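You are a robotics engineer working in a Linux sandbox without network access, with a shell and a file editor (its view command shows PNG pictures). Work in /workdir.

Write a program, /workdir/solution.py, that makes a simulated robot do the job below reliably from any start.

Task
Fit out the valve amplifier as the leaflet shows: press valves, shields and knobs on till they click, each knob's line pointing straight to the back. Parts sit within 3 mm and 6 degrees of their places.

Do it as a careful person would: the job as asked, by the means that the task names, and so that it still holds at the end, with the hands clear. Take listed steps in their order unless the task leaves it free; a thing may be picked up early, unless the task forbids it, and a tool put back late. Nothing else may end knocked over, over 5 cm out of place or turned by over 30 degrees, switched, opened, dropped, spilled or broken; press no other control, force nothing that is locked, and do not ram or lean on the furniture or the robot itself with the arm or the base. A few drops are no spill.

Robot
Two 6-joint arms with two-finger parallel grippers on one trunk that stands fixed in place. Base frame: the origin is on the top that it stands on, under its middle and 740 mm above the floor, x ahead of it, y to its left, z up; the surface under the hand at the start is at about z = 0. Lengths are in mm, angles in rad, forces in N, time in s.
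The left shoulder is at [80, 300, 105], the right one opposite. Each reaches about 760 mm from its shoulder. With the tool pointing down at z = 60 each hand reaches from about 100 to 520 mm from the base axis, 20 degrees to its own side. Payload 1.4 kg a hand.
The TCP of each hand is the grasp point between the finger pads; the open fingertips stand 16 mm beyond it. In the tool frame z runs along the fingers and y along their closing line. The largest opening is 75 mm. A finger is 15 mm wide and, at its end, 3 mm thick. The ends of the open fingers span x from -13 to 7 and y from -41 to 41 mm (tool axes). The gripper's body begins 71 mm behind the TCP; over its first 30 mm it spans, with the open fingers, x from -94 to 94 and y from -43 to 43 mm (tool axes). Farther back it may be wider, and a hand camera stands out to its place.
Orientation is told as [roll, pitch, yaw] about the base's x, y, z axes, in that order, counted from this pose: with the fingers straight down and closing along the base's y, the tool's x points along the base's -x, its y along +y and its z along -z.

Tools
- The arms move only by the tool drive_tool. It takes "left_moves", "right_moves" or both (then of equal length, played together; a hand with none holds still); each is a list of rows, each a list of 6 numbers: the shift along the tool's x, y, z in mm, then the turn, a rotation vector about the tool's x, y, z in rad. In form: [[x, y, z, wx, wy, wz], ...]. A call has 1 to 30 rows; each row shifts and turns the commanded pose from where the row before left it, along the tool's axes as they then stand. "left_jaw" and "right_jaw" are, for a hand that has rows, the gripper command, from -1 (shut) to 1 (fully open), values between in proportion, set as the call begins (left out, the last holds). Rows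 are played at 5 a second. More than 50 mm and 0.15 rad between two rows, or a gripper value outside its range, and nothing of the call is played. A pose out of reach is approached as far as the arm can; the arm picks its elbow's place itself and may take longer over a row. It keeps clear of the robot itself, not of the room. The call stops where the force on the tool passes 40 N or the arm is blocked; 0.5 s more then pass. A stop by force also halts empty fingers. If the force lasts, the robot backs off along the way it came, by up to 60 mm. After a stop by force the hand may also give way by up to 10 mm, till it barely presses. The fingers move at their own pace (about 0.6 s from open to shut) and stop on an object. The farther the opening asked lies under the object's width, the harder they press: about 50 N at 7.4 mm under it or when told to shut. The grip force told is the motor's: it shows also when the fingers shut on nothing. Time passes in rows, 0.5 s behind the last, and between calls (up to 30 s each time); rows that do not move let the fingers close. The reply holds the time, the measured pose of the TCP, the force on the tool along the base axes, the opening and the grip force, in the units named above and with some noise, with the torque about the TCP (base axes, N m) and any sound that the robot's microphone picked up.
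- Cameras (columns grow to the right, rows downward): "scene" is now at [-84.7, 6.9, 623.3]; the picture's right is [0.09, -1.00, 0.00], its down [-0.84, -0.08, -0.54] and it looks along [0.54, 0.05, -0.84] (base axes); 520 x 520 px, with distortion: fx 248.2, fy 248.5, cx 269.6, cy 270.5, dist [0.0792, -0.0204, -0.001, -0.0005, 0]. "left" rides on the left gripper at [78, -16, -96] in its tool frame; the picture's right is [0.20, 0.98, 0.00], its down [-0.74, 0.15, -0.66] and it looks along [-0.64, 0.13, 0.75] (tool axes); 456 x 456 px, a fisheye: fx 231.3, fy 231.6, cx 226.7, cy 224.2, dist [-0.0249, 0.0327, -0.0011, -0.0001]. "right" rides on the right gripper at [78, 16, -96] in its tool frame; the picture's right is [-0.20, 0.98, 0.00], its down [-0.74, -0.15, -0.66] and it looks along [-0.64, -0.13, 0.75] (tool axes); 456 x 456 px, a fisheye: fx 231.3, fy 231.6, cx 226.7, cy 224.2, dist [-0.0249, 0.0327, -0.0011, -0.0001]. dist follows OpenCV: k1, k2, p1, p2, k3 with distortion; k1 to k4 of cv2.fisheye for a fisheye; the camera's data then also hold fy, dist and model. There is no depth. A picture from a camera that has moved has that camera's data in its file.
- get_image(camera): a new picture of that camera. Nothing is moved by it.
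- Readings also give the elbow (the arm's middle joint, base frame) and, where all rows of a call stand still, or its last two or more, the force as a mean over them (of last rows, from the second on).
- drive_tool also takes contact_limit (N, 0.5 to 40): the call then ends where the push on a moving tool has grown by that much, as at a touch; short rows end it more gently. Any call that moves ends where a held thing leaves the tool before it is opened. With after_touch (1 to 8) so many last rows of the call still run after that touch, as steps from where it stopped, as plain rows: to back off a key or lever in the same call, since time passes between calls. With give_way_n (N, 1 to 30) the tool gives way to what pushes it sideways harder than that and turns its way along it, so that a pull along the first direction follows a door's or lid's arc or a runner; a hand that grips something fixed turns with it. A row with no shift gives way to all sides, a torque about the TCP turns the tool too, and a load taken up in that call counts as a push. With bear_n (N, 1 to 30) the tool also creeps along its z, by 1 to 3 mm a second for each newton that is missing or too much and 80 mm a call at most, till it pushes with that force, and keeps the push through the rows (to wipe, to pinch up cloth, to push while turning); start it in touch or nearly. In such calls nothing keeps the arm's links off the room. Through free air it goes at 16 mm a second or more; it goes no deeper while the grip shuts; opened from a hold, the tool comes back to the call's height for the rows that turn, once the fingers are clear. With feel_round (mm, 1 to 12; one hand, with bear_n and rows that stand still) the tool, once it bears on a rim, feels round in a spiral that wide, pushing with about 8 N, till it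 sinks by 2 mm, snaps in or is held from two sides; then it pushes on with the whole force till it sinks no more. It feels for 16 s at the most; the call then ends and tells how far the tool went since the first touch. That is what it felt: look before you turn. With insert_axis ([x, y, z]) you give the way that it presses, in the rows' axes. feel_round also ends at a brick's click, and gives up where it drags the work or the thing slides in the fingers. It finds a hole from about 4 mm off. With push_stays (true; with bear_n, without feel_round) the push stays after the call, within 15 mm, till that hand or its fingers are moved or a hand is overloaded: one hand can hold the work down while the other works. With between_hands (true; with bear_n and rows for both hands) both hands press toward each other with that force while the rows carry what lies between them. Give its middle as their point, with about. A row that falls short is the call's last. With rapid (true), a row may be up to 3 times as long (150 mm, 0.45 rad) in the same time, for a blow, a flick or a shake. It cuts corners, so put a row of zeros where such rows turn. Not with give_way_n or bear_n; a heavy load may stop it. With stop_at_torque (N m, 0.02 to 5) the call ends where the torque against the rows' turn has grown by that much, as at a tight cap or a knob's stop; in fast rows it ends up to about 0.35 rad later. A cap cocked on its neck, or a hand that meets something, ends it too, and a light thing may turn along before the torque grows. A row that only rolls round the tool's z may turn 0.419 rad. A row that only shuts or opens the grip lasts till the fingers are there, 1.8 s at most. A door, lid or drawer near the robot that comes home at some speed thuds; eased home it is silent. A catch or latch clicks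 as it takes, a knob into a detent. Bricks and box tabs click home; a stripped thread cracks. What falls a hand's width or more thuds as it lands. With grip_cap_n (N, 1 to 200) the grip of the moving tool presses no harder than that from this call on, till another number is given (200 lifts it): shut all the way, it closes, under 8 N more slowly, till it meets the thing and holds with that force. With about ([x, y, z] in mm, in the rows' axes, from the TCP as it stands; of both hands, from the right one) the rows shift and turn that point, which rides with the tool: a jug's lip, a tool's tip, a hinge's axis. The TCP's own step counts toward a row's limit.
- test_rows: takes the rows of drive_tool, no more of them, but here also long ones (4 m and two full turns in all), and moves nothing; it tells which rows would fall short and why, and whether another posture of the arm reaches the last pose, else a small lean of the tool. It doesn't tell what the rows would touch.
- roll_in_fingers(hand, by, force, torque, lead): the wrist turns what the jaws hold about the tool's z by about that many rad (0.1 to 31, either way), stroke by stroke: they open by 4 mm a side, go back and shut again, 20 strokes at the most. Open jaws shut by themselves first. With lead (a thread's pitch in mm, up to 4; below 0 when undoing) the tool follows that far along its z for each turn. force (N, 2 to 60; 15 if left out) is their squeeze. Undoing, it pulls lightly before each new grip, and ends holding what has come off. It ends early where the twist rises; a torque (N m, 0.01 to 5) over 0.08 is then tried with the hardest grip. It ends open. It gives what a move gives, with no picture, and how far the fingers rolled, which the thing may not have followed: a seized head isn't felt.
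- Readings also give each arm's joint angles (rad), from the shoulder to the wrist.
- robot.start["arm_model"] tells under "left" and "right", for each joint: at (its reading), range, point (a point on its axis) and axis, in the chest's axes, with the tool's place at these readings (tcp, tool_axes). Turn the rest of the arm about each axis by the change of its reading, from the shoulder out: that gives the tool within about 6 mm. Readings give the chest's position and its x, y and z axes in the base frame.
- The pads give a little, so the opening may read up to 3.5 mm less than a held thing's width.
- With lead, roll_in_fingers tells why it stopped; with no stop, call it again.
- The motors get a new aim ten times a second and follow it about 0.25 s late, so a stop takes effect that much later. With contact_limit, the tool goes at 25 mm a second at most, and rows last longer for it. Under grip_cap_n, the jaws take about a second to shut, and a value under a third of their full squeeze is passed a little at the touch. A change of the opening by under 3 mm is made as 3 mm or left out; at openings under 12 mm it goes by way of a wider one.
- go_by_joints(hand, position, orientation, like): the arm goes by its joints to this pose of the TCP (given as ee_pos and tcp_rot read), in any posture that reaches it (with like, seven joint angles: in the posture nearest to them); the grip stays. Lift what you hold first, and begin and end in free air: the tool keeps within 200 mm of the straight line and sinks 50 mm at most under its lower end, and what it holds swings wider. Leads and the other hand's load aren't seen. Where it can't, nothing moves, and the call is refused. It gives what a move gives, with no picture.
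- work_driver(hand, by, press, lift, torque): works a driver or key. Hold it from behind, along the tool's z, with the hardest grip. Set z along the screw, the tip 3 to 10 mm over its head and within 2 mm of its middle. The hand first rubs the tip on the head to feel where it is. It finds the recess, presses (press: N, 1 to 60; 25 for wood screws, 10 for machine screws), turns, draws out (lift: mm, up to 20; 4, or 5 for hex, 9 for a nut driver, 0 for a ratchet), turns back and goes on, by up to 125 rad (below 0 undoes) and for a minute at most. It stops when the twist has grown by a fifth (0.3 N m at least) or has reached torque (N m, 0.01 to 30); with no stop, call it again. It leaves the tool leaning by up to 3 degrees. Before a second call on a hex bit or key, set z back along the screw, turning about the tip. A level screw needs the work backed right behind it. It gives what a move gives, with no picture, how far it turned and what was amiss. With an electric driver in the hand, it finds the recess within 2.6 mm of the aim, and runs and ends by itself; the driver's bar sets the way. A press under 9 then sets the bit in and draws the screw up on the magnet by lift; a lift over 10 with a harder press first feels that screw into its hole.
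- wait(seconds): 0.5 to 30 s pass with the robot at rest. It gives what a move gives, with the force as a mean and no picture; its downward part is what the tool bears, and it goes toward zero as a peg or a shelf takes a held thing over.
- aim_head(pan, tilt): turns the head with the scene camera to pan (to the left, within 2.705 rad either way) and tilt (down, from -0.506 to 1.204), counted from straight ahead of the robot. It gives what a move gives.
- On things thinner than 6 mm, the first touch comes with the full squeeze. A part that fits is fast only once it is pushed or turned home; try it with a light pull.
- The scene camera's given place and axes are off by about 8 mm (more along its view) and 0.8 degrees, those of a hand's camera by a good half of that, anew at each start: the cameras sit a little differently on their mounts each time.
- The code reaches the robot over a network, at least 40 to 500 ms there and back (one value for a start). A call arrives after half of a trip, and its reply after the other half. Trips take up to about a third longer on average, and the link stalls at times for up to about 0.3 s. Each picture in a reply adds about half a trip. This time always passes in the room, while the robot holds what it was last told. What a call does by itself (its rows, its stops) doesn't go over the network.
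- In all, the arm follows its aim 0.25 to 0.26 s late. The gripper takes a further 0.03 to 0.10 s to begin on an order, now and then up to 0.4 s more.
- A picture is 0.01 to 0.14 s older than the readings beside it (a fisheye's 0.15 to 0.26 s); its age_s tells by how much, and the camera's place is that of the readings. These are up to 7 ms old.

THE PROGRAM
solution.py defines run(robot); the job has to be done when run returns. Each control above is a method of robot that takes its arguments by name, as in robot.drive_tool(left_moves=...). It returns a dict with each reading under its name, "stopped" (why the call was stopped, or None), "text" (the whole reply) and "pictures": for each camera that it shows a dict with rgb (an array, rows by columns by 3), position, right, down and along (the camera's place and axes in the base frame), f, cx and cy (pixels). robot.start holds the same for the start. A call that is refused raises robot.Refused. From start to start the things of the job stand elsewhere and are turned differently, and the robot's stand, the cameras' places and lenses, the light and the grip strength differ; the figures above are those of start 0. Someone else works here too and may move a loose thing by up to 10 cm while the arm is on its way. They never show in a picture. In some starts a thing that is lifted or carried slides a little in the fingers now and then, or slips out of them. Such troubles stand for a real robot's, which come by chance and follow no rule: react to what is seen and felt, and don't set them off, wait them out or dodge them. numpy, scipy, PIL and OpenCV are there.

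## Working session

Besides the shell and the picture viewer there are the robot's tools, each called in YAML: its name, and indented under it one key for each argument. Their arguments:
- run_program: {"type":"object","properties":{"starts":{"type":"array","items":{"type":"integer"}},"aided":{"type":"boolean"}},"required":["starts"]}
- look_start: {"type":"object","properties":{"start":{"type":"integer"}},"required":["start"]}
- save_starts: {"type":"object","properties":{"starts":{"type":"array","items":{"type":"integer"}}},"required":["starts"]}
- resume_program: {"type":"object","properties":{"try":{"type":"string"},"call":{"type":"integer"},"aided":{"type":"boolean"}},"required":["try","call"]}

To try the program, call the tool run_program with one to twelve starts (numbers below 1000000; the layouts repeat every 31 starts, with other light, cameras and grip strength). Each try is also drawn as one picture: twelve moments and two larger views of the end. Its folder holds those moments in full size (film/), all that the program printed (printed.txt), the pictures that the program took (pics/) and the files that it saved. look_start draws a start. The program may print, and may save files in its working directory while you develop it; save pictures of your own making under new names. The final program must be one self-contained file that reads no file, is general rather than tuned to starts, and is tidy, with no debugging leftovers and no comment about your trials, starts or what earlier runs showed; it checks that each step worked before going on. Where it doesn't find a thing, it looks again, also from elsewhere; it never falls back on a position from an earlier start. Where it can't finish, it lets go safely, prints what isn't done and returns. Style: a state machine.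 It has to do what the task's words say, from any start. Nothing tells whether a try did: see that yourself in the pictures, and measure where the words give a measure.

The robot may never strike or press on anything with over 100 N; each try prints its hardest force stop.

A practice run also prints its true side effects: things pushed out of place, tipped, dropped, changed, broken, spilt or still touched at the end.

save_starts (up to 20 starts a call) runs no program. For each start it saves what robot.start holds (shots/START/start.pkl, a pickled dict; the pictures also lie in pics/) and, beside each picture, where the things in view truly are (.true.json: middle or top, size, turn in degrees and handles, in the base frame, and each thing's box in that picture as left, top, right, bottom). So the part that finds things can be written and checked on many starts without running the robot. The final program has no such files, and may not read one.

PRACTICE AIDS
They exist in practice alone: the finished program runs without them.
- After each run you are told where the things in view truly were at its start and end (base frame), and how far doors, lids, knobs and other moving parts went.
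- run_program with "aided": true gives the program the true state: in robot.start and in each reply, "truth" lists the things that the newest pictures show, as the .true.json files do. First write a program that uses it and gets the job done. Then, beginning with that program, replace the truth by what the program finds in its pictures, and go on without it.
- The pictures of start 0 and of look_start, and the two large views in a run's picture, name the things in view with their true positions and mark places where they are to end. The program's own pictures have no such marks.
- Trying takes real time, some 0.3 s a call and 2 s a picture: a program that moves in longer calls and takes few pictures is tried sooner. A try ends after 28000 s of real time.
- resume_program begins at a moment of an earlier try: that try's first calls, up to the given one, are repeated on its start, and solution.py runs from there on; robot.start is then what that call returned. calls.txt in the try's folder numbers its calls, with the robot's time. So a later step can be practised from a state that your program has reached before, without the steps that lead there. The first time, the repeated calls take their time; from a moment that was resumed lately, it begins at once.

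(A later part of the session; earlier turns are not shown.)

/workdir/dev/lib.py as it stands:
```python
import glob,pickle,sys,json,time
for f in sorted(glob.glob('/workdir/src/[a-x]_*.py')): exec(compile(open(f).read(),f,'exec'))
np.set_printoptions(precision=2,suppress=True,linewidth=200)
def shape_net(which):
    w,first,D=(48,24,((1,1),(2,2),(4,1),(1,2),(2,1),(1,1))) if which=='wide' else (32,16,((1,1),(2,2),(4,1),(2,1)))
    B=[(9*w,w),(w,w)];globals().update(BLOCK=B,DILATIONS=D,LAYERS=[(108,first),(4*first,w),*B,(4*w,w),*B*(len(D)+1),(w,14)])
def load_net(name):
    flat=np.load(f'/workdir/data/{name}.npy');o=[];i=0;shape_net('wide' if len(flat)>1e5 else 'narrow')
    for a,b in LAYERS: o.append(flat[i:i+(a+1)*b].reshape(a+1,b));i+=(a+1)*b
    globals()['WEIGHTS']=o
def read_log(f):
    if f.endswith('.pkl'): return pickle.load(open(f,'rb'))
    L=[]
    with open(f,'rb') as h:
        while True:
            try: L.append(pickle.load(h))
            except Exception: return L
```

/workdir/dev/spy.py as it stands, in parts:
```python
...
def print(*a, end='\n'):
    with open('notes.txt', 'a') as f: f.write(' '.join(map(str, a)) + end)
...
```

```bash
cd /workdir; cat src/b_amp.py | cut -c1-200 | head -230; cat dev/label_all.sh; cat dev/labels.py
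```

```text
# ---------------------------------------------------------------- the amplifier
# The world frame sits on the table under the middle of the chassis, x towards its back.

DECK = 55.0
LARGE_SOCKETS = [np.array([56.0, y, DECK + 12]) for y in (55, 0, -55)]
SMALL_SOCKETS = [np.array([0.0, y, DECK + 8]) for y in (55, 0, -55)]
SHAFTS = [np.array([-60.0, y, DECK + 16]) for y in (105, 35, -35, -105)]

# The lettering on the deck, one bit a cell, seen from above with the back at the top.
PRINT_CELL, PRINT_CORNER, PRINT_SHAPE = 0.5, np.array([48.0, 170.0]), (290, 680)
PRINT_BITS = (
    'c-rmU&uZgF9Kdm@G8rGts6EvSinWj6WiK|?TE~5j?Hf4cP=~mYf}y%B6}>xgA7NjhAR(xFaIF^z$p{sEizR%BOdU<-Ke0z!Y>?_6y8ONi*_~PT'
    'gJwn!URG<4gCGckAP9o~<JzmQ-OVUoe&I=OMK%3-;{B<q`f8||Rz;Z8_3!bC%GJfmB0u^NJX7y6(X7>wKFlQb=M5@QZPZEL=SQ0f8g#}uyjY{N'
    '#pSKWyX(sqyy)>_foi$YdV;w67?ZON8n<qrcz1K99(laHLsI_bdlRnijkn8>TXYg_mrtg2=oZ*hbA##|w3(vG7M-MMoEvTZgv#}MOg3oJNKyU;'
    'jZ<`h@}qCY!l1Lj<b1vSuzfLed2fSS^NA-RCI3NrvqgP`X|zU(9M0UoUJgpv98aF+Kd9GU6xT-;?UxNIlE9@~RPCEGmHzeXRM2@L+>S6;5-s@V'
    '1wjx5K@bE%5ClOG1VIq=r6(A=oc_dz$0HF%hAu9DbwpG~#_>@_5H=_|9@^zOR2Xf1OSoRS#%bTsM0SbwGM_FQahNOgFKirDlT#{bI#ns9(|M$?'
    'r_(dXh)<C1+LOK&m|{LuzCEP_Y9;D3)l7f3xm1C0B0_D^r#^N3fYLlBA0T`h3<Ha(mZFH)ltpn(ist^z_k*XYo(Bz6)OoP2Fh$!tG~G#2#I;5g'
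    '`Mz%l6E_daB`IoC+oEc$sGiTFSdzNwRodwf*T{uxTXdnQCWBURieB1w;5fG98u?z1MvAVMAEtZCZ&6EKqFR56I(bncMV+C)I;e)oKWxz&#){Gv'
    'oK=RI@AM6^Ik|b#*Qd{WJG53)lrTm6%L~nQpYjx;IhAON>PmY5yW2fw(7v1V=D#`-NK$Qc<PBGqX}mq<7253zeYbBIdC`4^?OLtf?Y{53hT$Cx'
    '?e*Gid7&C9>QGmdkAj}mv4kaA5F8=B_fJF)f}sCNl~R=%ea(GfMj!ZsD8^m(?M;(?nuAOVzU{&lmXTWQs53421`$aO7CmPlyf_;bM%g{BblB%k'
    'npVN(qbiHy4tw2AyC5nwGAQXVqt<m%^b?CBpJimd;GXhf2DL2~t#pc_?9m8L1{I55DY?p^>_b<gSoH54gnduV_t~5O1X=KX41ypCf*=TjAP9mW'
    '2!bF8f*=TjAP9mW2!f!0R^{|kW}?SgWkKJKwP{FAUsuV?M7b=LxUcG5vLB^_J<fc@5xpiF`)HIljp;D5wC$86X&52p-Twbsz|+3(Wl=k%L*^ka'
    'j1^LwTfN=HJ9>+Zo^}9rK1Y2!45SW=N<?Z}yBXXJ?w2UpiwZjW&KqP<=M!N+MQnv$SPcfXm*@|R1L(=wA9tDM_ZwI2hdyC(LFIH$w^OKfeUH%9'
    '^Zw-v=8tEiEb25=gWXdx{tP`|qUu4^i$<A+_->5!m_<9wJ>4xIMb~#r^uY3MZ$9d=GsIo+zcUX>;!1-^udMp+kNEZ&8Q=eE?LYm=$7UAwf0KgS'
    'E{j&vD<y3PeKMW<w>Jl#9i)R-qs%9f(Q$>E?4DL6I-JwpD~cynoGsqoP<=0YRjrOP_o?==)JDubSSpn@GfEiLQp7NR%^g4?2!bH!3-51D_+x+')
# Patches of the print that are matched: x, y, half height, half width.
PATCHES = np.array(
    [(-9.6, y, 8, w) for y, w in ((140, 16), (122, 14), (104, 16))]
    + [(-9.6, y, 6, w) for y, w in ((-104, 16), (-122, 14), (-140, 16))]
    + [(31, y, 5, w) for y, w in ((55, 21), (0, 17), (-55, 17))]
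    + [(-23, y, 5.5, 9) for y in (55, 0, -55)]
    + [(-83.5, y, 6, w) for y, w in ((105, 14), (35, 14), (-35, 19), (-105, 20))]
    + [p for _, y, _ in SHAFTS for p in ((-44.5, y, 5.5, 13), (-61, y + 16, 15, 5.5), (-61, y - 16, 15, 5.5))])


def deck_grid(pad=0):
    x, y = np.meshgrid(*(PRINT_CORNER[i] - PRINT_CELL * np.arange(-pad, PRINT_SHAPE[i] + pad) for i in (0, 1)),
                       indexing='ij')
    return np.stack([x, y, np.full_like(x, DECK)], -1)


def draw_print():
    bits = np.unpackbits(np.frombuffer(zlib.decompress(base64.b85decode(PRINT_BITS)), np.uint8))
    ink, grid = bits.reshape(PRINT_SHAPE).astype(float), deck_grid()
    for shaft in SHAFTS:
        for angle in np.arange(-135, 136, 27) * DEG:
            tick = np.abs((grid - shaft) @ turn(2, angle) - 17.5 * EX) / PRINT_CELL
            ink += np.clip(3.5 - tick[..., 0], 0, 1) * np.clip(1.3 - tick[..., 1], 0, 1)
    return cv2.GaussianBlur(ink.astype(np.float32), (0, 0), 0.8)


PRINT = draw_print()


def peak(scores):
    """The best score of a table and its row and column, to a fraction of a cell."""
    _, best, _, (c, r) = cv2.minMaxLoc(scores)
    if not (0 < r < scores.shape[0] - 1 and 0 < c < scores.shape[1] - 1):
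        return -1.0, np.zeros(2)
    vertex = [0.5 * (a - b) / min(a + b - 2 * best, -1e-9) for a, _, b in (scores[r - 1:r + 2, c], scores[r, c - 1:c + 2])]
    return best, np.array([r, c]) + vertex


def patch_scores(view, T, search):
    """For each patch in a view whose pose is about T: its place, and how well it fits at each shift up to search."""
    pad = int(search / PRINT_CELL)
    seen = sample(view.rgb[..., 1].astype(np.float32), view.project(deck_grid(pad), T), cv2.INTER_CUBIC)
    ink = cv2.GaussianBlur(PRINT, (0, 0), 1.5) if search > 5 else PRINT
    for patch in PATCHES:
        place = np.array([*patch[:2], DECK])
        if view.inside(view.project(place, T), 5):
            (r0, c0), (r1, c1) = (np.round((PRINT_CORNER - patch[:2] + s * patch[2:]) / PRINT_CELL).astype(int)
                                  for s in (-1, 1))
            yield place, cv2.matchTemplate(seen[r0:r1 + 2 * pad, c0:c1 + 2 * pad], ink[r0:r1, c0:c1], cv2.TM_CCOEFF_NORMED)


def match_print(view, T, search):
    """The places on the deck and in the picture of the patches that are found."""
    places, pixels = [], []
    for place, scores in patch_scores(view, T, search):
        score, at = peak(scores)
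        if score > 0.55:
            places.append(place)
            pixels.append(view.project(place - [*(at * PRINT_CELL - search), 0], T))
    return np.reshape(places, (-1, 3)), np.reshape(pixels, (-1, 2))


def print_shift(view, search=60):
    """The shift of a roughly known camera that most patches agree on."""
    votes = np.zeros((int(2 * search / PRINT_CELL) + 1,) * 2, np.float32)
    for _, scores in patch_scores(view, view.T, search):
        votes += cv2.dilate((scores - 0.45).clip(0), np.ones((17, 17)))
    return np.array([*(peak(cv2.GaussianBlur(votes, (0, 0), 4))[1] * PRINT_CELL - search), 0])


def track_print(view, spread):
    """Refines a view's pose, known to the covariance spread, on the print.

    Gives the pose, the number of patches that agree with it and their information matrix."""
    prior, x = np.linalg.cholesky(np.linalg.inv(spread)).T, np.zeros(6)
    doubt = np.sqrt(np.trace(spread[3:, 3:]) + 200 ** 2 * np.trace(spread[:3, :3]))
    if doubt > 5:
        x[3:] = print_shift(view) @ view.T[:3, :3]
    for search, slack in ((14, 4.0), (7, 1.5), (3, 0.5), (2, 0.3))[0 if doubt > 5 else 1 if doubt > 1.5 else 2:]:
        places, pixels = match_print(view, nudged(view.T, x), search)
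        if len(places) < 3:
            return view.T, 0, np.zeros((6, 6))

        def misfit(x):
            return (view.project(places, nudged(view.T, x)) - pixels) / slack

        for _ in range(8):
            error = misfit(x)
            slope = np.stack([(misfit(x + d) - error).ravel() / 1e-5 for d in 1e-5 * np.eye(6)], 1)
            weight = np.repeat(1 / (1 + np.square(error).sum(1) / 2), 2)
            information = slope.T @ (weight[:, None] * slope)
            x = x - np.linalg.solve(information + prior.T @ prior, slope.T @ (weight * error.ravel()) + prior.T @ prior @ x)
    return nudged(view.T, x), int((norm(error) * slack < 0.8).sum()), information


def level_grid(low, high, cell, height):
    x, y = np.meshgrid(*(np.arange(a, b + 1, cell) for a, b in zip(low, high)), indexing='ij')
    return np.stack([x, y, np.full(x.shape, height)], -1)


def best_outline(image, grid, outline, half, yaws):
    """The score and the level pose at which outline(x, y), a table of weights, fits an image on a grid best."""
    cell, found = grid[1, 0, 0] - grid[0, 0, 0], []
    for yaw in yaws * DEG:
        model = outline(*np.moveaxis(level_grid(-half, half, cell, 0) @ turn(2, yaw), -1, 0)[:2]).astype(np.float32)
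        score, at = peak(cv2.matchTemplate(image.astype(np.float32), model, cv2.TM_CCORR))
        found.append((score / model.clip(0).sum(), yaw, *(grid[0, 0, :2] + half + cell * at)))
    score, yaw, x, y = max(found)
    return score, pose(turn(2, yaw), [x, y, 0])


def locate_amplifier(view):
    """The world frame in the base frame, from the red deck in a view of the scene camera, or None."""
    def outline(x, y):
        deck, front = (np.abs(x) < 95) & (np.abs(y) < 170), (x > -135) & (x < -95) & (np.abs(y) < 170)
        return np.where(deck, 1.0 * ((x < 10) | (np.abs(y) < 80)), np.where(front, 0, -1.5))

    grid = level_grid((60, -440), (560, 440), 4.0, DECK)
    r, g, b = np.moveaxis(sample(view.rgb, view.project(grid)).astype(np.float32) + 4, -1, 0)
    redness = np.log(r * b / g ** 2)
    red = (redness > 0.5 * np.percentile(redness, 95)) & (r > 1.3 * g)
    score, world = best_outline(red, grid, outline, np.array([140, 210]), np.arange(-30, 31, 3))
    return world if score > 0.4 else None


# ---------------------------------------------------------------- calibration

class Calibration:
    """Where an arm's hand truly is for given readings; learnt from pictures of the print.

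    Its values: joint offsets, sag per unit of gravity torque, backlash, camera mount and the pose of the base."""
    MEAN = np.concatenate([np.zeros(6), np.array([0, 0.04, 0.04, 0.24, 0.6, 0.16]) * DEG,
                           np.array([0.17, 0.03, 0.03, 0.03, 0.07, 0.07]) * DEG, np.zeros(12)])
    SPREAD = np.concatenate([np.array([0.8, 0.8, 0.8, 2.5, 1.2, 1.5]) * DEG, np.array([0.01, 0.03, 0.04, 0.1, 0.15, 0.1]) * DEG,
                             np.full(6, 0.02 * DEG), [0.5 * DEG] * 3, [4.0] * 3, [0.8 * DEG] * 2, [3 * DEG, 15, 15, 3]])
    NOISE = np.diag(np.square([0.08 * DEG] * 3 + [0.3] * 3))

    def __init__(self, side, base):
        self.nominal_mount, self.nominal_base = camera_mount(side), base
        self.values, self.covariance = self.MEAN.copy(), np.diag(self.SPREAD ** 2)
        self.samples = []

    @property
    def mount(self):
        return nudged(self.nominal_mount, self.values[18:24])

    @property
    def base(self):
        return nudged(self.nominal_base, self.values[24:])

    def joint_error(self, q, slack):
        v = self.values
        return v[:6] + v[6:12] * gravity_torque(links(q)) - v[12:18] * slack

    def frames(self, q, slack=0.0):
        return self.base @ links(q + self.joint_error(q, slack))

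    def readings_for(self, T, slack=0.0):
        true = solve_joints(inv(self.base) @ T)
        return true - self.joint_error(true - self.joint_error(true, slack), slack)

    def camera(self, q, slack):
        """The camera's pose, and how it turns and shifts, in its own axes, with each of the values."""
        frames = self.frames(q, slack)
        T, base, torque = frames[6] @ self.mount, self.base, gravity_torque(links(q))
        by_joints = np.roll(jacobian(frames, T[:3, 3]), 3, 0)
        by_base = np.block([[base[:3, :3], np.zeros((3, 3))],
                            [np.cross(base[:3, :3].T, T[:3, 3] - base[:3, 3]).T, base[:3, :3]]])
        own = np.kron(np.eye(2), T[:3, :3].T)
        return T, np.hstack([own @ by_joints, own @ by_joints * torque, -own @ by_joints * slack, np.eye(6), own @ by_base])

    def learn(self, q, slack, T, information):
        weight = np.linalg.inv(np.linalg.inv(information + 1e-4 * np.eye(6)) + self.NOISE)
        self.samples = self.samples[:20] + self.samples[20:][-40:] + [(q, slack, T, weight)]
        for _ in range(3 if len(self.samples) < 8 else 1):
            normal, pull = np.diag(self.SPREAD ** -2), (self.MEAN - self.values) / self.SPREAD ** 2
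            for k, (q, slack, T, weight) in enumerate(self.samples):
                model, slope = self.camera(q, slack)
                gap = inv(model) @ T
                error = np.concatenate([rotvec(gap[:3, :3]), gap[:3, 3]])
                if 5 < len(self.samples) != k + 1:
                    weight = weight / (1 + error @ weight @ error / 30)
                normal, pull = normal + slope.T @ weight @ slope, pull + slope.T @ weight @ error
            self.covariance = np.linalg.inv(normal)
            self.values = self.values + self.covariance @ pull
net=$1; shift; A=(); B=(); i=0
for f in "$@"; do if ((i++%2)); then A+=($f); else B+=($f); fi; done
python3 dev/labels.py $net "${A[@]}" > /tmp/l1.txt 2>&1 &
python3 dev/labels.py $net "${B[@]}" > /tmp/l2.txt 2>&1; wait; cat /tmp/l1.txt /tmp/l2.txt | sort | tr -d "'{}:" | cut -c1-150
# usage: labels.py net logs... -> sets/NAME.idx (+ .bin); sets/NAME.tracks lists the lying parts
import os;os.environ['OPENBLAS_NUM_THREADS']='1'
exec(open('dev/lib.py').read()); exec(open('dev/truth.py').read());load_net(sys.argv[1])
from scipy.ndimage import convolve1d
TH=np.arange(720)*.5*DEG;PS=np.arange(-12,12.1,1)*DEG
AX=np.stack([np.sin(TH)[:,None]*np.cos(PS),np.sin(PS)+0*TH[:,None],np.cos(TH)[:,None]*np.cos(PS)],-1)
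G=np.arange(-360,360)*.5
def blur(p,chance,kind):
    k=(G==0)+.02*np.exp(-np.abs(G)/.5)+chance*np.exp(-np.abs(G)/7)+1e-9
    p=np.fft.irfft(np.fft.rfft(p,axis=0)*np.fft.rfft(np.fft.ifftshift(k))[:,None],axis=0).clip(1e-14)
    w=.002+chance*(8 if kind is RECTIFIER else 1);p=convolve1d(p,[w/4,w,1,w,w/4],axis=1,mode='constant');return p/p.sum()
def parts_in(e): return [(NAMES[t['name']],np.array(t['centre'])-e['amp'],t) for t in e['truth'] if t['name'] in NAMES]
def sigma(e): return .35 if e['patches']>=10 else .7 if e['patches']>=5 else 3. if e['pushing'] else 1.6
def holds(L):
    mount={e['cam']:inv(e['tool'])@e['T'] for e in L};segs=[];cur=None
    for i,e in enumerate(L):
        if not e['held']: cur=None;continue
        k=next(k for k in KINDS if k.name==e['held'][0]);own=e['cam']==e['held'][2]
        if cur is None or cur['kind'] is not k or cur['arm']!=e['held'][2]: cur=dict(kind=k,arm=e['held'][2],obs=[],T0=e['held'][1]);segs.append(cur)
        if own: cur['obs'].append(dict(tool=e['T']@inv(mount[e['cam']]),s=sigma(e),idx=[],t=None,time=e['time'],tag=e['tag']))
        if not cur['obs'] or cur['obs'][-1]['time']!=e['time']: continue
        o=cur['obs'][-1];o['idx'].append(i);c=apply(o['tool'],Part(k,e['held'][1]).centre)
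        near=[(norm(p-c),p,t) for kk,p,t in parts_in(e) if kk is k and norm(p-c)<30 and abs(apply(inv(o['tool']),p)[1])<6]
        if near and o['t'] is None and e['opening' ]>0: _,o['c'],o['t']=min(near,key=lambda x:x[0])
    for s in segs:
        k=s['kind'];O=[o for o in s['obs'] if o['t'] is not None and k.across.width-6<L[o['idx'][0]]['opening']<2*k.radius+2];s['O']=O
        if not O: continue
        runs=[]
        for o in O:
            o['ct']=apply(inv(o['tool']),o['c']);o['new']=True
            if runs:
                w=np.array([1/p['s']**2 for p in runs[-1]]);m=w@np.array([p['ct'] for p in runs[-1]])/w.sum();o['new']=norm(o['ct']-m)>2.9*np.sqrt(o['s']**2+1/w.sum()) or norm(o['ct']-m)>3
            if o['new']: runs.append([])
            runs[-1].append(o)
        for r in runs:
            w=np.array([1/p['s']**2 for p in r]);m=w@np.array([p['ct'] for p in r])/w.sum()
            for o in r: o['m'],o['ms']=m,max(np.sqrt(1/w.sum()),.45*min(p['s'] for p in r))
        a0=s['T0'][:3,2];d=wrap(TH-np.arctan2(a0[0],a0[2]))/DEG
        p=(np.exp(-np.abs(d)/2)+.3*np.exp(-(180-np.abs(d))/2)+1e-6)[:,None]*np.exp(-np.abs(PS/DEG)/(2 if k is RECTIFIER else .7));p/=p.sum();F=[]
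        for o in O:
            o['ch']=.02 if o['new'] else .002 if o['tag'] in('press','retry') else 2e-4;st=.45 if o['s']<.8 else .7
            o['like']=(np.exp(-np.square((np.arccos((AX@o['tool'][2,:3]).clip(-1,1))/DEG-o['t']['tilt'])/st)/2)+1e-8).astype('f')
            p=blur(p,o['ch'],k)*o['like'];p/=p.sum();F.append(p.astype('f'))
        b=np.ones_like(p)
        for o,f in zip(O[::-1],F[::-1]):
            post=f*b;post/=post.sum();a=np.einsum('ij,ijk->k',post,AX);o['sd']=np.sqrt(max(2*(1-norm(a)),0))/DEG;o['a']=unit(a);b=blur(b*o.pop('like'),o['ch'],k)
    return segs
def track_axis(tr,L,hint):
    k,c,t=tr['k'],tr['c'],tr['t'];tilt=t['tilt']*DEG
    if t['tilt']<=1 or t['tilt']>=179: return EZ*np.sign(np.cos(tilt)),'stand',9
    seat=min((s for s in SEATS if s.kind is k),key=lambda s:norm((s.centre-c)[:2]));d=(c-seat.ends[0])[:2]
    if t['tilt']<20 and c[2]>DECK and abs(norm(d)-k.length/2*np.sin(tilt))<1.1 and k is not KNOB: return axis_of(np.arctan2(d[1],d[0]),tilt),'stand',9
    if t['tilt']<=3 and k is KNOB: return EZ,'stand',9
    idx=[]
    for i in sorted(tr['idx'],key=lambda i:norm(L[i]['T'][:3,3]-c)+60*(L[i]['tag']=='pick')):
        eye=L[i]['T'][:3,3]
        if len(idx)<7 and norm(eye-c)<330 and all(norm(eye-L[j]['T'][:3,3])>40 for j in idx): idx.append(i)
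    V=[view_of(L[i]) for i in idx]
    for v,i in zip(V,idx): v.doubt=1.5*sigma(L[i])
    V=[v for v in V if shows(v,c)];flat=abs(t['tilt']-90)<5;yaw=t['yaw']*DEG;res=[]
    def snapped(az): d=wrap(4*(az-yaw))/4;return az-d*(abs(d)<7*DEG)
    if flat and hint is not None: return axis_of(snapped(np.arctan2(hint[1],hint[0])),tilt),'lying',8
    if len(V)<2: return None,'unknown',0
    if flat:
        az=np.arange(0,180,2)*DEG;A=axis_of(az,tilt);S=0
        for v in V:
            im=np.log(cv2.GaussianBlur(v.rgb.astype('f'),(0,0),.8)+10);n=unit(np.cross(A,c-v.eye))
            P=c+A[:,None,None]*np.linspace(-.36,.36,16)[:,None,None]*k.length+n[:,None,None]*np.arange(-k.radius-2,k.radius+2.1,1)[:,None]
            d=np.diff(sample(im,v.project(P)),axis=2);x=np.sqrt(np.square(d.mean(1)).sum(-1)).sum(1)-.5*np.sqrt(d.var(1).sum(-1)).sum(1);S=S+(x-np.median(x))/(x.std()+.5)
        az=snapped(az[S.argmax()]);res=[refined(Part(k,np.eye(4)).placed(c,axis_of(a,tilt)),V,(.1,.1,2,.5,.5,.5),2)[1].sum() for a in(az,az+np.pi)]
        return axis_of(az+np.pi*(res[1]>res[0]),tilt),'lying',abs(res[0]-res[1])
    for az in yaw+np.arange(8 if 20<t['tilt']<160 else 4)*np.pi/(4 if 20<t['tilt']<160 else 2):
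        p,sup=refined(Part(k,np.eye(4)).placed(c,axis_of(az,tilt)),V,(.1,.1,40,.5,.5,.5),3);res.append((sup.sum(),np.arctan2(p.axis[1],p.axis[0])))
    best=max(res);other=max([r[0] for r in res if abs(wrap(r[1]-best[1]))>.6],default=0);margin=best[0]-other
    if best[0]<1 or not flat and margin<.25*best[0] and t['tilt']>4: return None,'unknown',0
    return axis_of(snapped(best[1]) if flat else best[1],tilt),'lying' if t['tilt']>12 else 'stand',margin if flat else 7
FLIPS=eval(open('dev/flips.txt').read()) if os.path.exists('dev/flips.txt') else {}
for f in sys.argv[2:]:
    name=os.path.basename(f)[:-4];L=read_log(f);segs=holds(L);held={};t0=time.time();cnt={}
    for s in segs:
        for o in s['obs']:
            for i in o['idx']: held[i]=(s['kind'],o)
    tracks=[];rows=[]
    for i,e in enumerate(L):
        row=[];h=held.get(i)
        for k,c,t in parts_in(e):
            if h and h[0] is k and 'a' in h[1] and norm(c-h[1]['c'])<2.5: row.append((k,c,t,'held'));continue
            if e['held'] and e['held'][0]==k.name and norm(apply(e['held'][3],Part(k,e['held'][1]).centre)-c)<25: row.append((k,c,t,None));continue
            tr=next((r for r in tracks[::-1] if r['k'] is k and norm(r['c']-c)<(3.5 if t['tilt']>60 else 1.8) and abs(r['t']['tilt']-t['tilt'])<=(2 if t['tilt']>60 else 1) and (t['tilt']<60 or abs(np.sin((r['t']['yaw']-t['yaw'])*DEG))<.06)),None)
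            if tr is None: tr=dict(k=k,c=c,t=t,idx=[]);tracks.append(tr)
            tr['idx'].append(i);row.append((k,c,t,tr))
        if h and 'a' in h[1] and not any(r[3]=='held' for r in row) and e['cam']==e['held'][2]: row.append((h[0],h[1]['c'],h[1]['t'],'held'))
        rows.append(row)
    for n,tr in enumerate(tracks):
        hint=None
        for s in segs:
            for o in s['O'][:1]+s['O'][-1:]:
                if s['kind'] is tr['k'] and o['sd']<5 and norm((o['c']-tr['c'])[:2])<9 and abs(o['t']['tilt']-90)<15 and any(abs(p['t']['tilt']-90)>8 for p in s['O']) and min(abs(i-o['idx'][0]) for i in tr['idx'])<14: hint=o['tool'][:3,:3]@o['a']
        tr['a'],tr['why'],tr['margin']=track_axis(tr,L,hint)
    for tr in sorted(tracks,key=lambda r:-r['margin']):
        if tr['a'] is not None and abs(tr['t']['tilt']-90)<5:
            o=next((o for o in tracks if o['k'] is tr['k'] and o['a'] is not None and o['margin']>tr['margin'] and norm(o['c']-tr['c'])<20 and abs(o['a']@tr['a'])>.9),None)
            if o: tr['a']=tr['a']*np.where([1,1,0],np.sign(o['a']@tr['a']),1);tr['margin']=o['margin']-1e-3;tr['child']=o
    lying=[]
    for tr in tracks:
        if tr['a'] is not None and abs(tr['t']['tilt']-90)<5:
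            root=tr
            while 'child' in root: root=root['child']
            key=(name,*root['c'].round().astype(int).tolist());fl=np.sign(root['a'][:2]@FLIPS[key]) if key in FLIPS else 1
            if root is tr: lying.append(dict(key=key,k=KINDS.index(tr['k']),c=tr['c'],a=tr['a']*(fl or 1),margin=tr['margin'],idx=tr['idx'],amp=L[0]['amp']))
            if fl==0 or tr['margin']<(1.5 if tr['k'] is SHIELD else .8) and key not in FLIPS: tr['why']='unknown'
            tr['final']=tr['a']*[fl,fl,1]
    out=[];blob=open(f'sets/{name}.bin','wb')
    for i,(e,row) in enumerate(zip(L,rows)):
        labs=[];noise=sigma(e)
        for k,c,t,tr in row:
            l=dict(k=KINDS.index(k),c=c,a=None,why='unknown')
            if tr=='held':
                o=held[i][1];own=e['cam']==e['held'][2];m=apply(o['tool'],o['m'])
                if o['sd']<1.6+2*(k is KNOB): l.update(a=o['tool'][:3,:3]@o['a'],why='held',c=m if own else m.clip(c-.5,c+.5) if o['s']<.8 else c,noise=max(o['ms'],.25*o['sd']) if own else np.hypot(noise,.2*o['sd']))
            elif tr and tr['why']!='unknown':
                a=tr.get('final',tr['a'])
                if abs(t['tilt']-90)<5 and abs(tr['t']['tilt']-90)<5: a=axis_of(np.arctan2(a[1],a[0]),t['tilt']*DEG)
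                seat=next((s for s in SEATS if s.kind is k and norm(s.centre-c)<1 and t['tilt']<=1),None)
                l.update(a=a,why=tr['why'],c=seat.centre if seat and t['tilt']==0 else c)
            cnt[l['why']]=cnt.get(l['why'],0)+1;labs.append(l)
        labs=[l for l in labs if not(l['k']==2 and any(m['k']==3 and norm(m['c']-l['c'])<22 and abs(l['c'][0])<5 for m in labs))]
        png=cv2.imencode('.png',depth_of(e))[1].tobytes();at=blob.tell();blob.write(e['jpg']);blob.write(png)
        out.append(dict(at=(at,len(e['jpg']),len(png)),pic={k:e['pic'][k] for k in('f','fy','cx','cy','dist','model')},T=e['T'],labs=labs,noise=noise,tag=e['tag'],run=name,i=i,cam=e['cam'],own=bool(e['held']) and e['held'][2]==e['cam'],holding=e['held'] and e['held'][0]))
    for e in out:
        if e['tag']=='calibrate': e['tag']='cal'
    add_unlisted(out)
    for e in out:
        e['labs']=[l for l in e['labs'] if l['why']!='unlisted' or not any(m['why']=='held' and norm(m['c']-l['c'])<30 for m in e['labs'])]
    eyes=np.array([e['T'][:3,3] for e in out]);Z=np.array([e['T'][:3,2] for e in out]);H=np.array([str(e['holding'])+e['cam'] for e in out])
    same=(norm(eyes[:,None]-eyes)<18)&(Z@Z.T>.985)&(H[:,None]==H)
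    for e,n in zip(out,same.sum(1)): e['weight']=n**-.8
    pickle.dump(out,open(f'sets/{name}.idx','wb'));pickle.dump(lying,open(f'sets/{name}.tracks','wb'))
    sd=[o['sd'] for s in segs for o in s['O']]
    print(name,len(out),cnt,f"weight {sum(e['weight'] for e in out):.0f} sd {np.percentile(sd or [0],[50,90])} lying {len(lying)} unsure {sum(l['margin']<7 for l in lying)} {time.time()-t0:.0f}s",flush=True)
```

```bash
cd /workdir; cat dev/train.py; cat dev/p_shield.py; cat dev/embed.py; tail -1 data/net1.log
```

```text
import os
os.environ['OPENBLAS_NUM_THREADS']='1'
exec(open('dev/lib.py').read()); exec(open('dev/truth.py').read())
import multiprocessing as mp
shape_net('wide')
cv2.setNumThreads(1)
F=np.float32
def grid(H,W,step,pad=0): return np.stack(np.meshgrid((np.arange(-pad,W//step+pad)+.5)*step-W/2,(np.arange(-pad,H//step+pad)+.5)*step-H/2),-1)
SHAPES=[(128,64),(96,80),(64,96)];GR={s:(grid(*s,4),grid(*s,8,1)) for s in SHAPES}
def crop(e,v,rng,target,up,shape,aug=True):
    H,Wd=shape;CELL,GC=GR[shape];d=target-v.eye;D=norm(d);s=PIXEL*np.exp(rng.normal()*rng.choice([.05,.15])*aug)
    z=d/D;x=unit(np.cross(-up,z));A=np.column_stack([x,np.cross(z,x),z])
    if aug and rng.random()<.5: A=A*[-1,1,1]
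    m=v.project(target+s*GC@A[:,:2].T).astype(F);m=cv2.resize(m,(Wd+16,H+16),interpolation=cv2.INTER_LINEAR)[8:-8,8:-8]
    im=cv2.remap(v.rgb,m,None,cv2.INTER_LINEAR).astype(F);level=e['level']
    hide=None
    if aug:
        if rng.random()<.22:
            hide=np.zeros((H,Wd),'u1');c0=rng.uniform(-1,1,2)*[Wd/2,H/2]+[Wd/2,H/2];a=rng.uniform(0,6.3);u=np.array([np.cos(a),np.sin(a)]);n_=u[::-1]*[1,-1];b=rng.uniform(3,10)
            cv2.fillConvexPoly(hide,np.array([c0+b*n_,c0-b*n_,c0+90*u-rng.uniform(10,40)*n_,c0+90*u+rng.uniform(10,40)*n_]).astype(np.int32),1);mask=cv2.blur(hide.astype(F),(3,3))[...,None]
            y0,x0=rng.integers(90,240,2);other=v.rgb[y0:y0+H,x0:x0+Wd].astype(F) if rng.random()<.4 else F(level*rng.uniform(.35,.8))+rng.standard_normal((H,Wd,1),F)*F(2)
            im=im+mask*(other-im);hide=hide[2::4,2::4]>0
        if rng.random()<.25: im=cv2.GaussianBlur(im,(0,0),rng.uniform(.4,1.))
        gain=np.exp(rng.normal()*.2);gam=np.exp(rng.normal()*.12)
        im=F(level*gain)*(im/F(level))**F(gam)*np.exp(rng.normal(size=3)*.07).astype(F);level=level*gain*np.exp(rng.normal()*.15)
        if rng.random()<.5: k=np.exp(rng.normal()*.2);im=cv2.transform(im,np.eye(3)*k+(1-k)/3)
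        if rng.random()<.35: im+=cv2.resize(rng.standard_normal((H*3//4,Wd*3//4,3),F),(Wd,H))*F(rng.uniform(1,5))
        im=im.clip(0,255)
    cls=np.zeros(CELL.shape[:2],int);w=np.ones(cls.shape,F);off=np.zeros(cls.shape+(2,2),F);depth=np.full(cls.shape,1e9);who=np.full(cls.shape,-1);rng_=np.zeros(cls.shape);wo=np.zeros(cls.shape,F);nz=np.zeros(cls.shape,F)
    ends=(e['ends']-v.eye)@A;pp=ends[...,:2]/np.maximum(ends[...,2:],1)*D/s
    for n in np.flatnonzero((ends[...,2].min(1)>30)&(np.abs(pp.mean(1))<[Wd/2+80,H/2+80]).all(1)):
        l=e['labs'][n];k=KINDS[l['k']];p=pp[n];z=ends[n,:,2].mean();sc=D/z/s
        if l['a'] is None: m_=norm(CELL-p[0])<(k.length/2+10)*sc;w[m_]=0;cls[m_]=0;wo[m_]=0;depth[m_]=0;continue
        q=p.mean(0)+(p-p.mean(0))*(1-min(1.2*k.radius/k.length,.5));u=q[1]-q[0];t=((CELL-q[0])@u/(u@u+1e-6)).clip(0,1);dist=norm(CELL-q[0]-t[...,None]*u)/sc
        zz=z-12*(k is SHIELD);inside=(dist<k.radius*.85)&(zz<depth);du=(p[1]-p[0])/(k.length*sc);amiss=abs(du[0]) if du[1]<0 else norm(du)
        if amiss>.62: w[inside]=1;cls[inside]=0;wo[inside]=0;depth[inside]=zz;continue
        w[(dist<k.radius*1.25+1)&(cls==0)]=0;ok=amiss<.36 and .65<sc*PIXEL<1.5 and l['why']!='unlisted'
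        cls[inside]=(l['k']+1)*ok;depth[inside]=zz;off[inside]=(p-CELL[inside][:,None]);w[inside]=ok;wo[inside]=ok*l.get('trust',1);who[inside]=n;nz[inside]=l.get('noise',e['noise'])/PIXEL;d0,d1=norm(ends[n]);rng_[inside]=d0+(d1-d0)*t[inside]-.7*k.radius
    if cls.any():
        i,j=np.nonzero(cls);uv=m[i*4+2,j*4+2];out=~v.inside(uv,0);px=(uv/4).astype(int).clip(0,113);dd=rng_[i,j]
        maybe=e['lo'][px[:,1],px[:,0]]<dd/2;sure=(e['hi'][px[:,1],px[:,0]]<dd/2)|out
        w[i[maybe],j[maybe]]=.1;wo[i[maybe],j[maybe]]*=.6;cls[i[sure],j[sure]]=0;wo[i[sure],j[sure]]=0;w[i[sure],j[sure]]=.6
    if hide is not None: w[hide&(cls>0)]=.3;cls[hide]=0;wo[hide]=0
    return np.log(im+F(10))-F(np.log(level+10)),cls,w,off,wo,who,nz
def load_sets(patterns):
    S=[]
    for f in sorted(x for a in patterns.split(',') for x in glob.glob(f'sets/{a}.idx')):
        fd=os.open(f[:-3]+'bin',os.O_RDONLY)
        for e in pickle.load(open(f,'rb')): e['fd']=fd;S.append(e)
    return S
K3=np.ones((3,3),'u1')
def opened(e):
    at,a,b=e['at'];raw=os.pread(e['fd'],a+b,at);v=view_of(dict(e,jpg=raw[:a]));depth=cv2.imdecode(np.frombuffer(raw[a:],'u1'),0)
    if 'p' not in e:
        e['level']=np.exp(v.level)-10;c=np.array([l['c'] for l in e['labs']]).reshape(-1,3)
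        e['ends']=np.array([l['c']+np.outer([-.5,.5],(l['a'] if l['a'] is not None else 0*EZ)*KINDS[l['k']].length) for l in e['labs']]).reshape(-1,2,3)
        e['p']=np.array([{'held':9,'lying':4,'stand':1,'unknown':.001,'unlisted':.001}[l['why']] for l in e['labs']])*(norm(c-v.eye)<400)*v.inside(v.project(c),5)*(200/norm(c-v.eye).clip(120))**2 if len(c) else np.zeros(0)
        if len(c):
            P=e['ends'][:,:1]+(e['ends'][:,1:]-e['ends'][:,:1])*np.linspace(.1,.9,7)[:,None];px=(v.project(P)/4).astype(int).clip(0,113);R=np.array([KINDS[l['k']].radius for l in e['labs']])
            e['vis']=(depth[px[...,1],px[...,0]]>(norm(P-v.eye)-R[:,None])/2).mean(1);e['p']*=.05+e['vis']
    return dict(e,lo=cv2.erode(depth,K3),hi=cv2.dilate(depth,K3)),v
def batch(S,rng,n):
    while n>0:
        e,v=opened(S[np.searchsorted(PS,rng.random())]);p=e['p']
        for _ in range(2):
            up=EZ if rng.random()<.3 else rng.normal(size=3);shape=SHAPES[rng.integers(3)];r=rng.random()
            if p.sum()>.01 and r<.86:
                l=e['labs'][rng.choice(len(p),p=p/p.sum())];t=l['c'];k=KINDS[l['k']]
                if r<.74 and l['a'] is not None:
                    up=l['a']+rng.normal(size=3)*rng.choice([.05,.17]);seen=norm(np.cross(up,unit(t-v.eye)))*k.length;shape=SHAPES[0 if seen>50 else 1 if rng.random()<.7 else 2]
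                    if r<.06: up=-up
                t=t+rng.normal(size=3)*rng.choice([4,8,12])
            else:
                r=v.rays(rng.uniform(50,400,2));t=v.eye+r*np.clip((v.eye[2]-rng.uniform(10,80))/max(-r[2],.01),100,420)
            n-=1;yield crop(e,v,rng,t,up,shape)
def nb(x,step=(1,1)):
    H,W,C=x.shape;a,b=step;p=np.zeros((H+2*a,W+2*b,C),F);p[a:-a,b:-b]=x;s=p.strides
    return np.ndarray((H,W,3,3,C),F,p,0,(s[0],s[1],s[0]*a,s[1]*b,s[2])).reshape(H,W,9*C)
def s2d(x): H,W,C=x.shape;return x.reshape(H//2,2,W//2,2,C).transpose(0,2,1,3,4).reshape(H//2,W//2,4*C)
def d2s(x): H,W,C=x.shape;return x.reshape(H,W,2,2,C//4).transpose(0,2,1,3,4).reshape(2*H,2*W,C//4)
def step(Wt,FL,G,x,cls,w,off,wo,who,nz):
    X={}
    def dense(i,x): X[i]=x.reshape(-1,x.shape[-1]);y=X[i]@Wt[i][1:];y+=Wt[i][0];return y.reshape(*x.shape[:2],-1)
    def back(i,g,need=True):
        g2=g.reshape(-1,g.shape[-1]);G[i][1:]+=X[i].T@g2;G[i][0]+=ONE[:len(g2)]@g2
        if need: return (g2@Wt[i][1:].T).reshape(*g.shape[:2],-1)
    def act(i,g): g*=(X[i]>0).reshape(g.shape);return g
    def res(i,x,d=(1,1)): return x+dense(i+1,np.maximum(dense(i,nb(x,d)),0))
    def res_back(i,g,d=(1,1)):
        h=act(i+1,back(i+1,g));back(i,h,False);return g+(nb(h,d).reshape(-1,9*h.shape[2])@FL[i]).reshape(g.shape)
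    fine=res(2,dense(1,s2d(np.maximum(dense(0,nb(s2d(x))),0))));c=dense(4,s2d(np.maximum(fine,0)))
    for j,d in enumerate(DILATIONS): c=res(5+2*j,c,d)
    j=5+2*len(DILATIONS);y=dense(j+2,np.maximum(res(j,fine+c.repeat(2,0).repeat(2,1)),0))
    g=np.zeros_like(y);z=y[...,:6];p=np.exp(z-z.max(-1,keepdims=True));p/=p.sum(-1,keepdims=True);oh=np.eye(6,dtype=F)[cls];pt=(p*oh).sum(-1)
    g[...,:6]=(p-oh)*(w*(.4+1-pt))[...,None];ce=-(np.log(pt+1e-9)*w).sum();m=(cls>0)&(wo>0);stat=np.zeros(8);stat[0]=ce/100
    if m.any():
        ym=y[m];e=ym[:,6:10]*8-off[m].reshape(-1,4);r=np.sqrt(e*e+.02);ls=ym[:,10:].clip(-2,4);s0=np.exp(ls);nm=nz[m][:,None];s=s0+nm;k=.22*np.sqrt(s)*wo[m][:,None]*np.where(nm>1.5,.6,1)
        ge=e/(r*s)*k;gs=(1/s-r/s**2)*s0*k;wm=who[m];stat[1:3]=np.log(r).mean(1).sum(),len(r)
        for n in np.unique(wm):
            sel=wm==n
            if sel.sum()<14 or wo[m][sel].mean()<.65*wo[m][sel].max(): continue
            noise=nm[sel][0,0];a=1/s0[sel]**2;tot=a.sum(0);a/=tot;E=(a*e[sel]).sum(0);sp=np.sqrt(8/tot)+noise;R=np.sqrt(E*E+(.6*noise)**2);gE=POOL*E/R/np.sqrt(sp)*wo[m][sel].max()*(.4 if noise>1.5 else 1)
            ge[sel]+=gE*a;gs[sel]+=(gE*a*(e[sel]-E)*-2*.3).clip(-.5,.5)
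            if noise<.5: stat[3:7]+=np.log(np.abs(E)+.3);stat[7]+=1
        g[m,6:10]=ge*8*.4;g[m,10:]=gs*((ls>-2)|(gs<0))*((ls<4)|(gs>0))
    g=res_back(j,act(j+2,back(j+2,g/100)));gc=g[::2,::2]+g[1::2,::2]+g[::2,1::2]+g[1::2,1::2]
    for j,d in list(enumerate(DILATIONS))[::-1]: gc=res_back(5+2*j,gc,d)
    g=res_back(2,g+d2s(act(4,back(4,gc))));back(0,d2s(act(1,back(1,g))),False);return stat
ONE=np.ones(8192,F);POOL=float(os.environ.get('POOL',4))
def split(flat):
    o=[];i=0
    for a,b in LAYERS: o.append(flat[i:i+(a+1)*b].reshape(a+1,b));i+=(a+1)*b
    return o
SIZE=sum((a+1)*b for a,b in LAYERS)
def grads(flat,out,rng,B):
    Wt=split(flat);out[:]=0;G=split(out);FL={i:np.ascontiguousarray(W[1:].reshape(9,-1,W.shape[1])[::-1].transpose(0,2,1).reshape(9*W.shape[1],-1)) for i,W in enumerate(Wt) if len(W)==BLOCK[0][0]+1}
    return np.sum([step(Wt,FL,G,*s) for s in batch(S,rng,B)],0)
def orth(M):
    T=M.shape[0]>M.shape[1];X=(M.T if T else M)/(np.linalg.norm(M)+1e-9)
    for _ in range(5): A=X@X.T;X=3.4445*X+(-4.775*A+2.0315*A@A)@X
    return X.T if T else X
if __name__=='__main__':
    name,sets,steps,lr=sys.argv[1],sys.argv[2],int(sys.argv[3]),float(sys.argv[4]);B=8
    S=load_sets(sets);PS=np.array([e['weight']*{'cal':.4,'survey':1.1,'inspect':1.3,'align':1.6,'press':1.6}.get(e['tag'],1) for e in S]);print(len(S),PS.sum());PS=np.cumsum(PS/PS.sum());PS[-1]=1
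    sh=[np.frombuffer(mp.RawArray('f',SIZE),F) for _ in range(2)];rng=np.random.default_rng(int(time.time()));flat=np.zeros(SIZE,F)
    for i,W in enumerate(split(flat)): W[1:]=rng.normal(size=W[1:].shape)*np.sqrt(2/len(W))*(.2 if len(W)==BLOCK[1][0]+1 else 1)
    split(flat)[-1][0,[0,10,11,12,13]]=3,2,2,2,2
    if len(sys.argv)>5: flat=np.load(sys.argv[5])
    a,b=mp.Pipe()
    def work():
        r=np.random.default_rng(int(time.time())+1)
        while b.recv(): b.send(grads(sh[0],sh[1],r,B))
    mp.get_context('fork').Process(target=work,daemon=True).start()
    g=np.zeros(SIZE,F);m=g.copy();v=g.copy();acc=0;t0=time.time();gn=None
    for it in range(1,steps+1):
        sh[0][:]=flat;a.send(1);st=grads(sh[0],g,rng,B)+a.recv();g+=sh[1];acc=acc+st
        n=np.linalg.norm(g);gn=n if gn is None else .98*gn+.02*min(n,2*gn);g*=min(1,1.5*gn/n)
        rate=lr*min(it/200,1,(steps-it)/(.7*steps)+.005);m=.95*m+.05*g;v=.995*v+.005*g*g;adam=m/(1-.95**it)/(np.sqrt(v/(1-.995**it))+1e-9);nest=.95*m+.05*g
        for i,(W,M,A) in enumerate(zip(split(flat),split(nest),split(adam))):
            if i==len(LAYERS)-1: W-=rate*.15*A
            else: W[0]-=rate*.2*A[0];W[1:]-=rate*(orth(M[1:])+.02*W[1:])
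        if it%2000==0 or it==100:
            k=100 if it==100 else 2000;print(it,f'{time.time()-t0:.0f}s ce {acc[0]/k/16:.3f} err {np.exp(acc[1]/acc[2]):.2f} pooled {np.exp(acc[3:7]/max(acc[7],1))-.3}',flush=True);acc=0;np.save(f'data/{name}.npy',flat)
    np.save(f'data/{name}.npy',flat)
import os;os.environ['OPENBLAS_NUM_THREADS']='1'
src=open('dev/labels.py').read();exec(src[:src.index('def track_axis')].replace('load_net(sys.argv[1])',''))
R=[]
for f in sys.argv[2:]:
    L=read_log(f)
    for s in holds(L):
        if s['kind'] is not SHIELD: continue
        for o in s['O']:
            true=Part(SHIELD,np.eye(4)).placed(o['c'] if o['s']>.8 else apply(o['tool'],o['m']).clip(o['c']-.5,o['c']+.5),o['tool'][:3,:3]@o['a'])
            seat=min(STEPS[3],key=lambda s:norm(s.ends[0]-true.ends[0]));e=L[o['idx'][0]]
            R.append(dict(run=os.path.basename(f)[:-4],i=o['idx'][0],tag=o['tag'],foot=true.ends[0]-seat.ends[0],lean=true.axis[:2]/DEG,sd=o['sd'],seg=id(s),y=seat.T[1,3],arm=s['arm'],phi=np.arctan2(o['a'][0],-o['a'][2])/DEG,p=e['patches'],
               pre=[(np.array(t['centre'])-e['amp']-seat.ends[0],t['tilt']) for t in e['truth'] if 'preamp' in t['name'] and norm(np.array(t['centre'])-e['amp']-seat.centre)<15],est=(o['tool']@e['held'][1])[:3,3]-seat.ends[0]))
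pickle.dump(R,open(sys.argv[1],'wb'))
import glob,sys
exec(open('dev/lib.py').read().replace('[a-x]_*','[a-v]_*'));load_net(sys.argv[1]);levels=float(sys.argv[2]);Q=[];scales=[]
for W in WEIGHTS:
    s=float(f'{max(W[1:].std()/(levels if len(W)==433 else 4*levels),np.abs(W).max()/127):.3g}');scales.append(s);Q.append(np.round(W/s).clip(-127,127).astype(np.int8).ravel())
c=zlib.compressobj(9,zlib.DEFLATED,15,9,zlib.Z_HUFFMAN_ONLY);t=base64.b85encode(c.compress(np.concatenate(Q).tobytes())+c.flush()).decode()
open('src/w_weights.py','w').write('''

# ---------------------------------------------------------------- the network's weights

def unpack_weights(scales, text):
    """A matrix for each layer, with the biases in its first row; they are kept as whole multiples of its scale."""
    numbers = np.frombuffer(zlib.decompress(base64.b85decode(text)), np.int8).astype(np.float32)
    pieces = np.split(numbers, np.cumsum([(inputs + 1) * outputs for inputs, outputs in LAYERS]))
    return [scale * piece.reshape(-1, outputs) for scale, piece, (_, outputs) in zip(scales, pieces, LAYERS)]


WEIGHTS = unpack_weights(
    ['''+', '.join(map(str,scales[:len(scales)//2]))+',\n     '+', '.join(map(str,scales[len(scales)//2:]))+'],\n'+'\n'.join(f"    '{t[i:i+124]}'" for i in range(0,len(t),124))+')\n');print(len(t))
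86000 9332s ce 0.225 err 1.25 pooled [0.95 1.38 1.06 1.47]
```

```bash
cd /workdir; cat > /tmp/q.py <<'E'
import pickle,numpy as np
np.set_printoptions(precision=1,suppress=True,linewidth=200)
R=pickle.load(open('/tmp/sh.pkl','rb'))
print(len(R),sorted(set(r['run'] for r in R)))
n=0
for r in R:
    if r['run'] in ('024_32','024_34') and r['tag'] in('line_up','align','press','retry') and n<110:
        n+=1;print(r['run'],r['i'],r['tag'][:5],r['arm'][0],r['y'],'phi',round(r['phi']),'foot',r['foot'],'lean',r['lean'],'sd',round(r['sd'],1),'est',r['est'],r['p'],[(p.round(0).tolist(),t) for p,t in r['pre']])
E
python3 /tmp/q.py; cat dev/lib.py | head -40
```

```text
1519 ['023_start12', '023_start13', '024_start32', '024_start34', '024_start35', '024_start36', '024_start38', '024_start39', '024_start42', '024_start45', '024_start46', '024_start47', '024_start53']
import glob,pickle,sys,json,time
for f in sorted(glob.glob('/workdir/src/[a-x]_*.py')): exec(compile(open(f).read(),f,'exec'))
np.set_printoptions(precision=2,suppress=True,linewidth=200)
def shape_net(which):
    w,first,D=(48,24,((1,1),(2,2),(4,1),(1,2),(2,1),(1,1))) if which=='wide' else (32,16,((1,1),(2,2),(4,1),(2,1)))
    B=[(9*w,w),(w,w)];globals().update(BLOCK=B,DILATIONS=D,LAYERS=[(108,first),(4*first,w),*B,(4*w,w),*B*(len(D)+1),(w,14)])
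def load_net(name):
    flat=np.load(f'/workdir/data/{name}.npy');o=[];i=0;shape_net('wide' if len(flat)>1e5 else 'narrow')
    for a,b in LAYERS: o.append(flat[i:i+(a+1)*b].reshape(a+1,b));i+=(a+1)*b
    globals()['WEIGHTS']=o
def read_log(f):
    if f.endswith('.pkl'): return pickle.load(open(f,'rb'))
    L=[]
    with open(f,'rb') as h:
        while True:
            try: L.append(pickle.load(h))
            except Exception: return L
```

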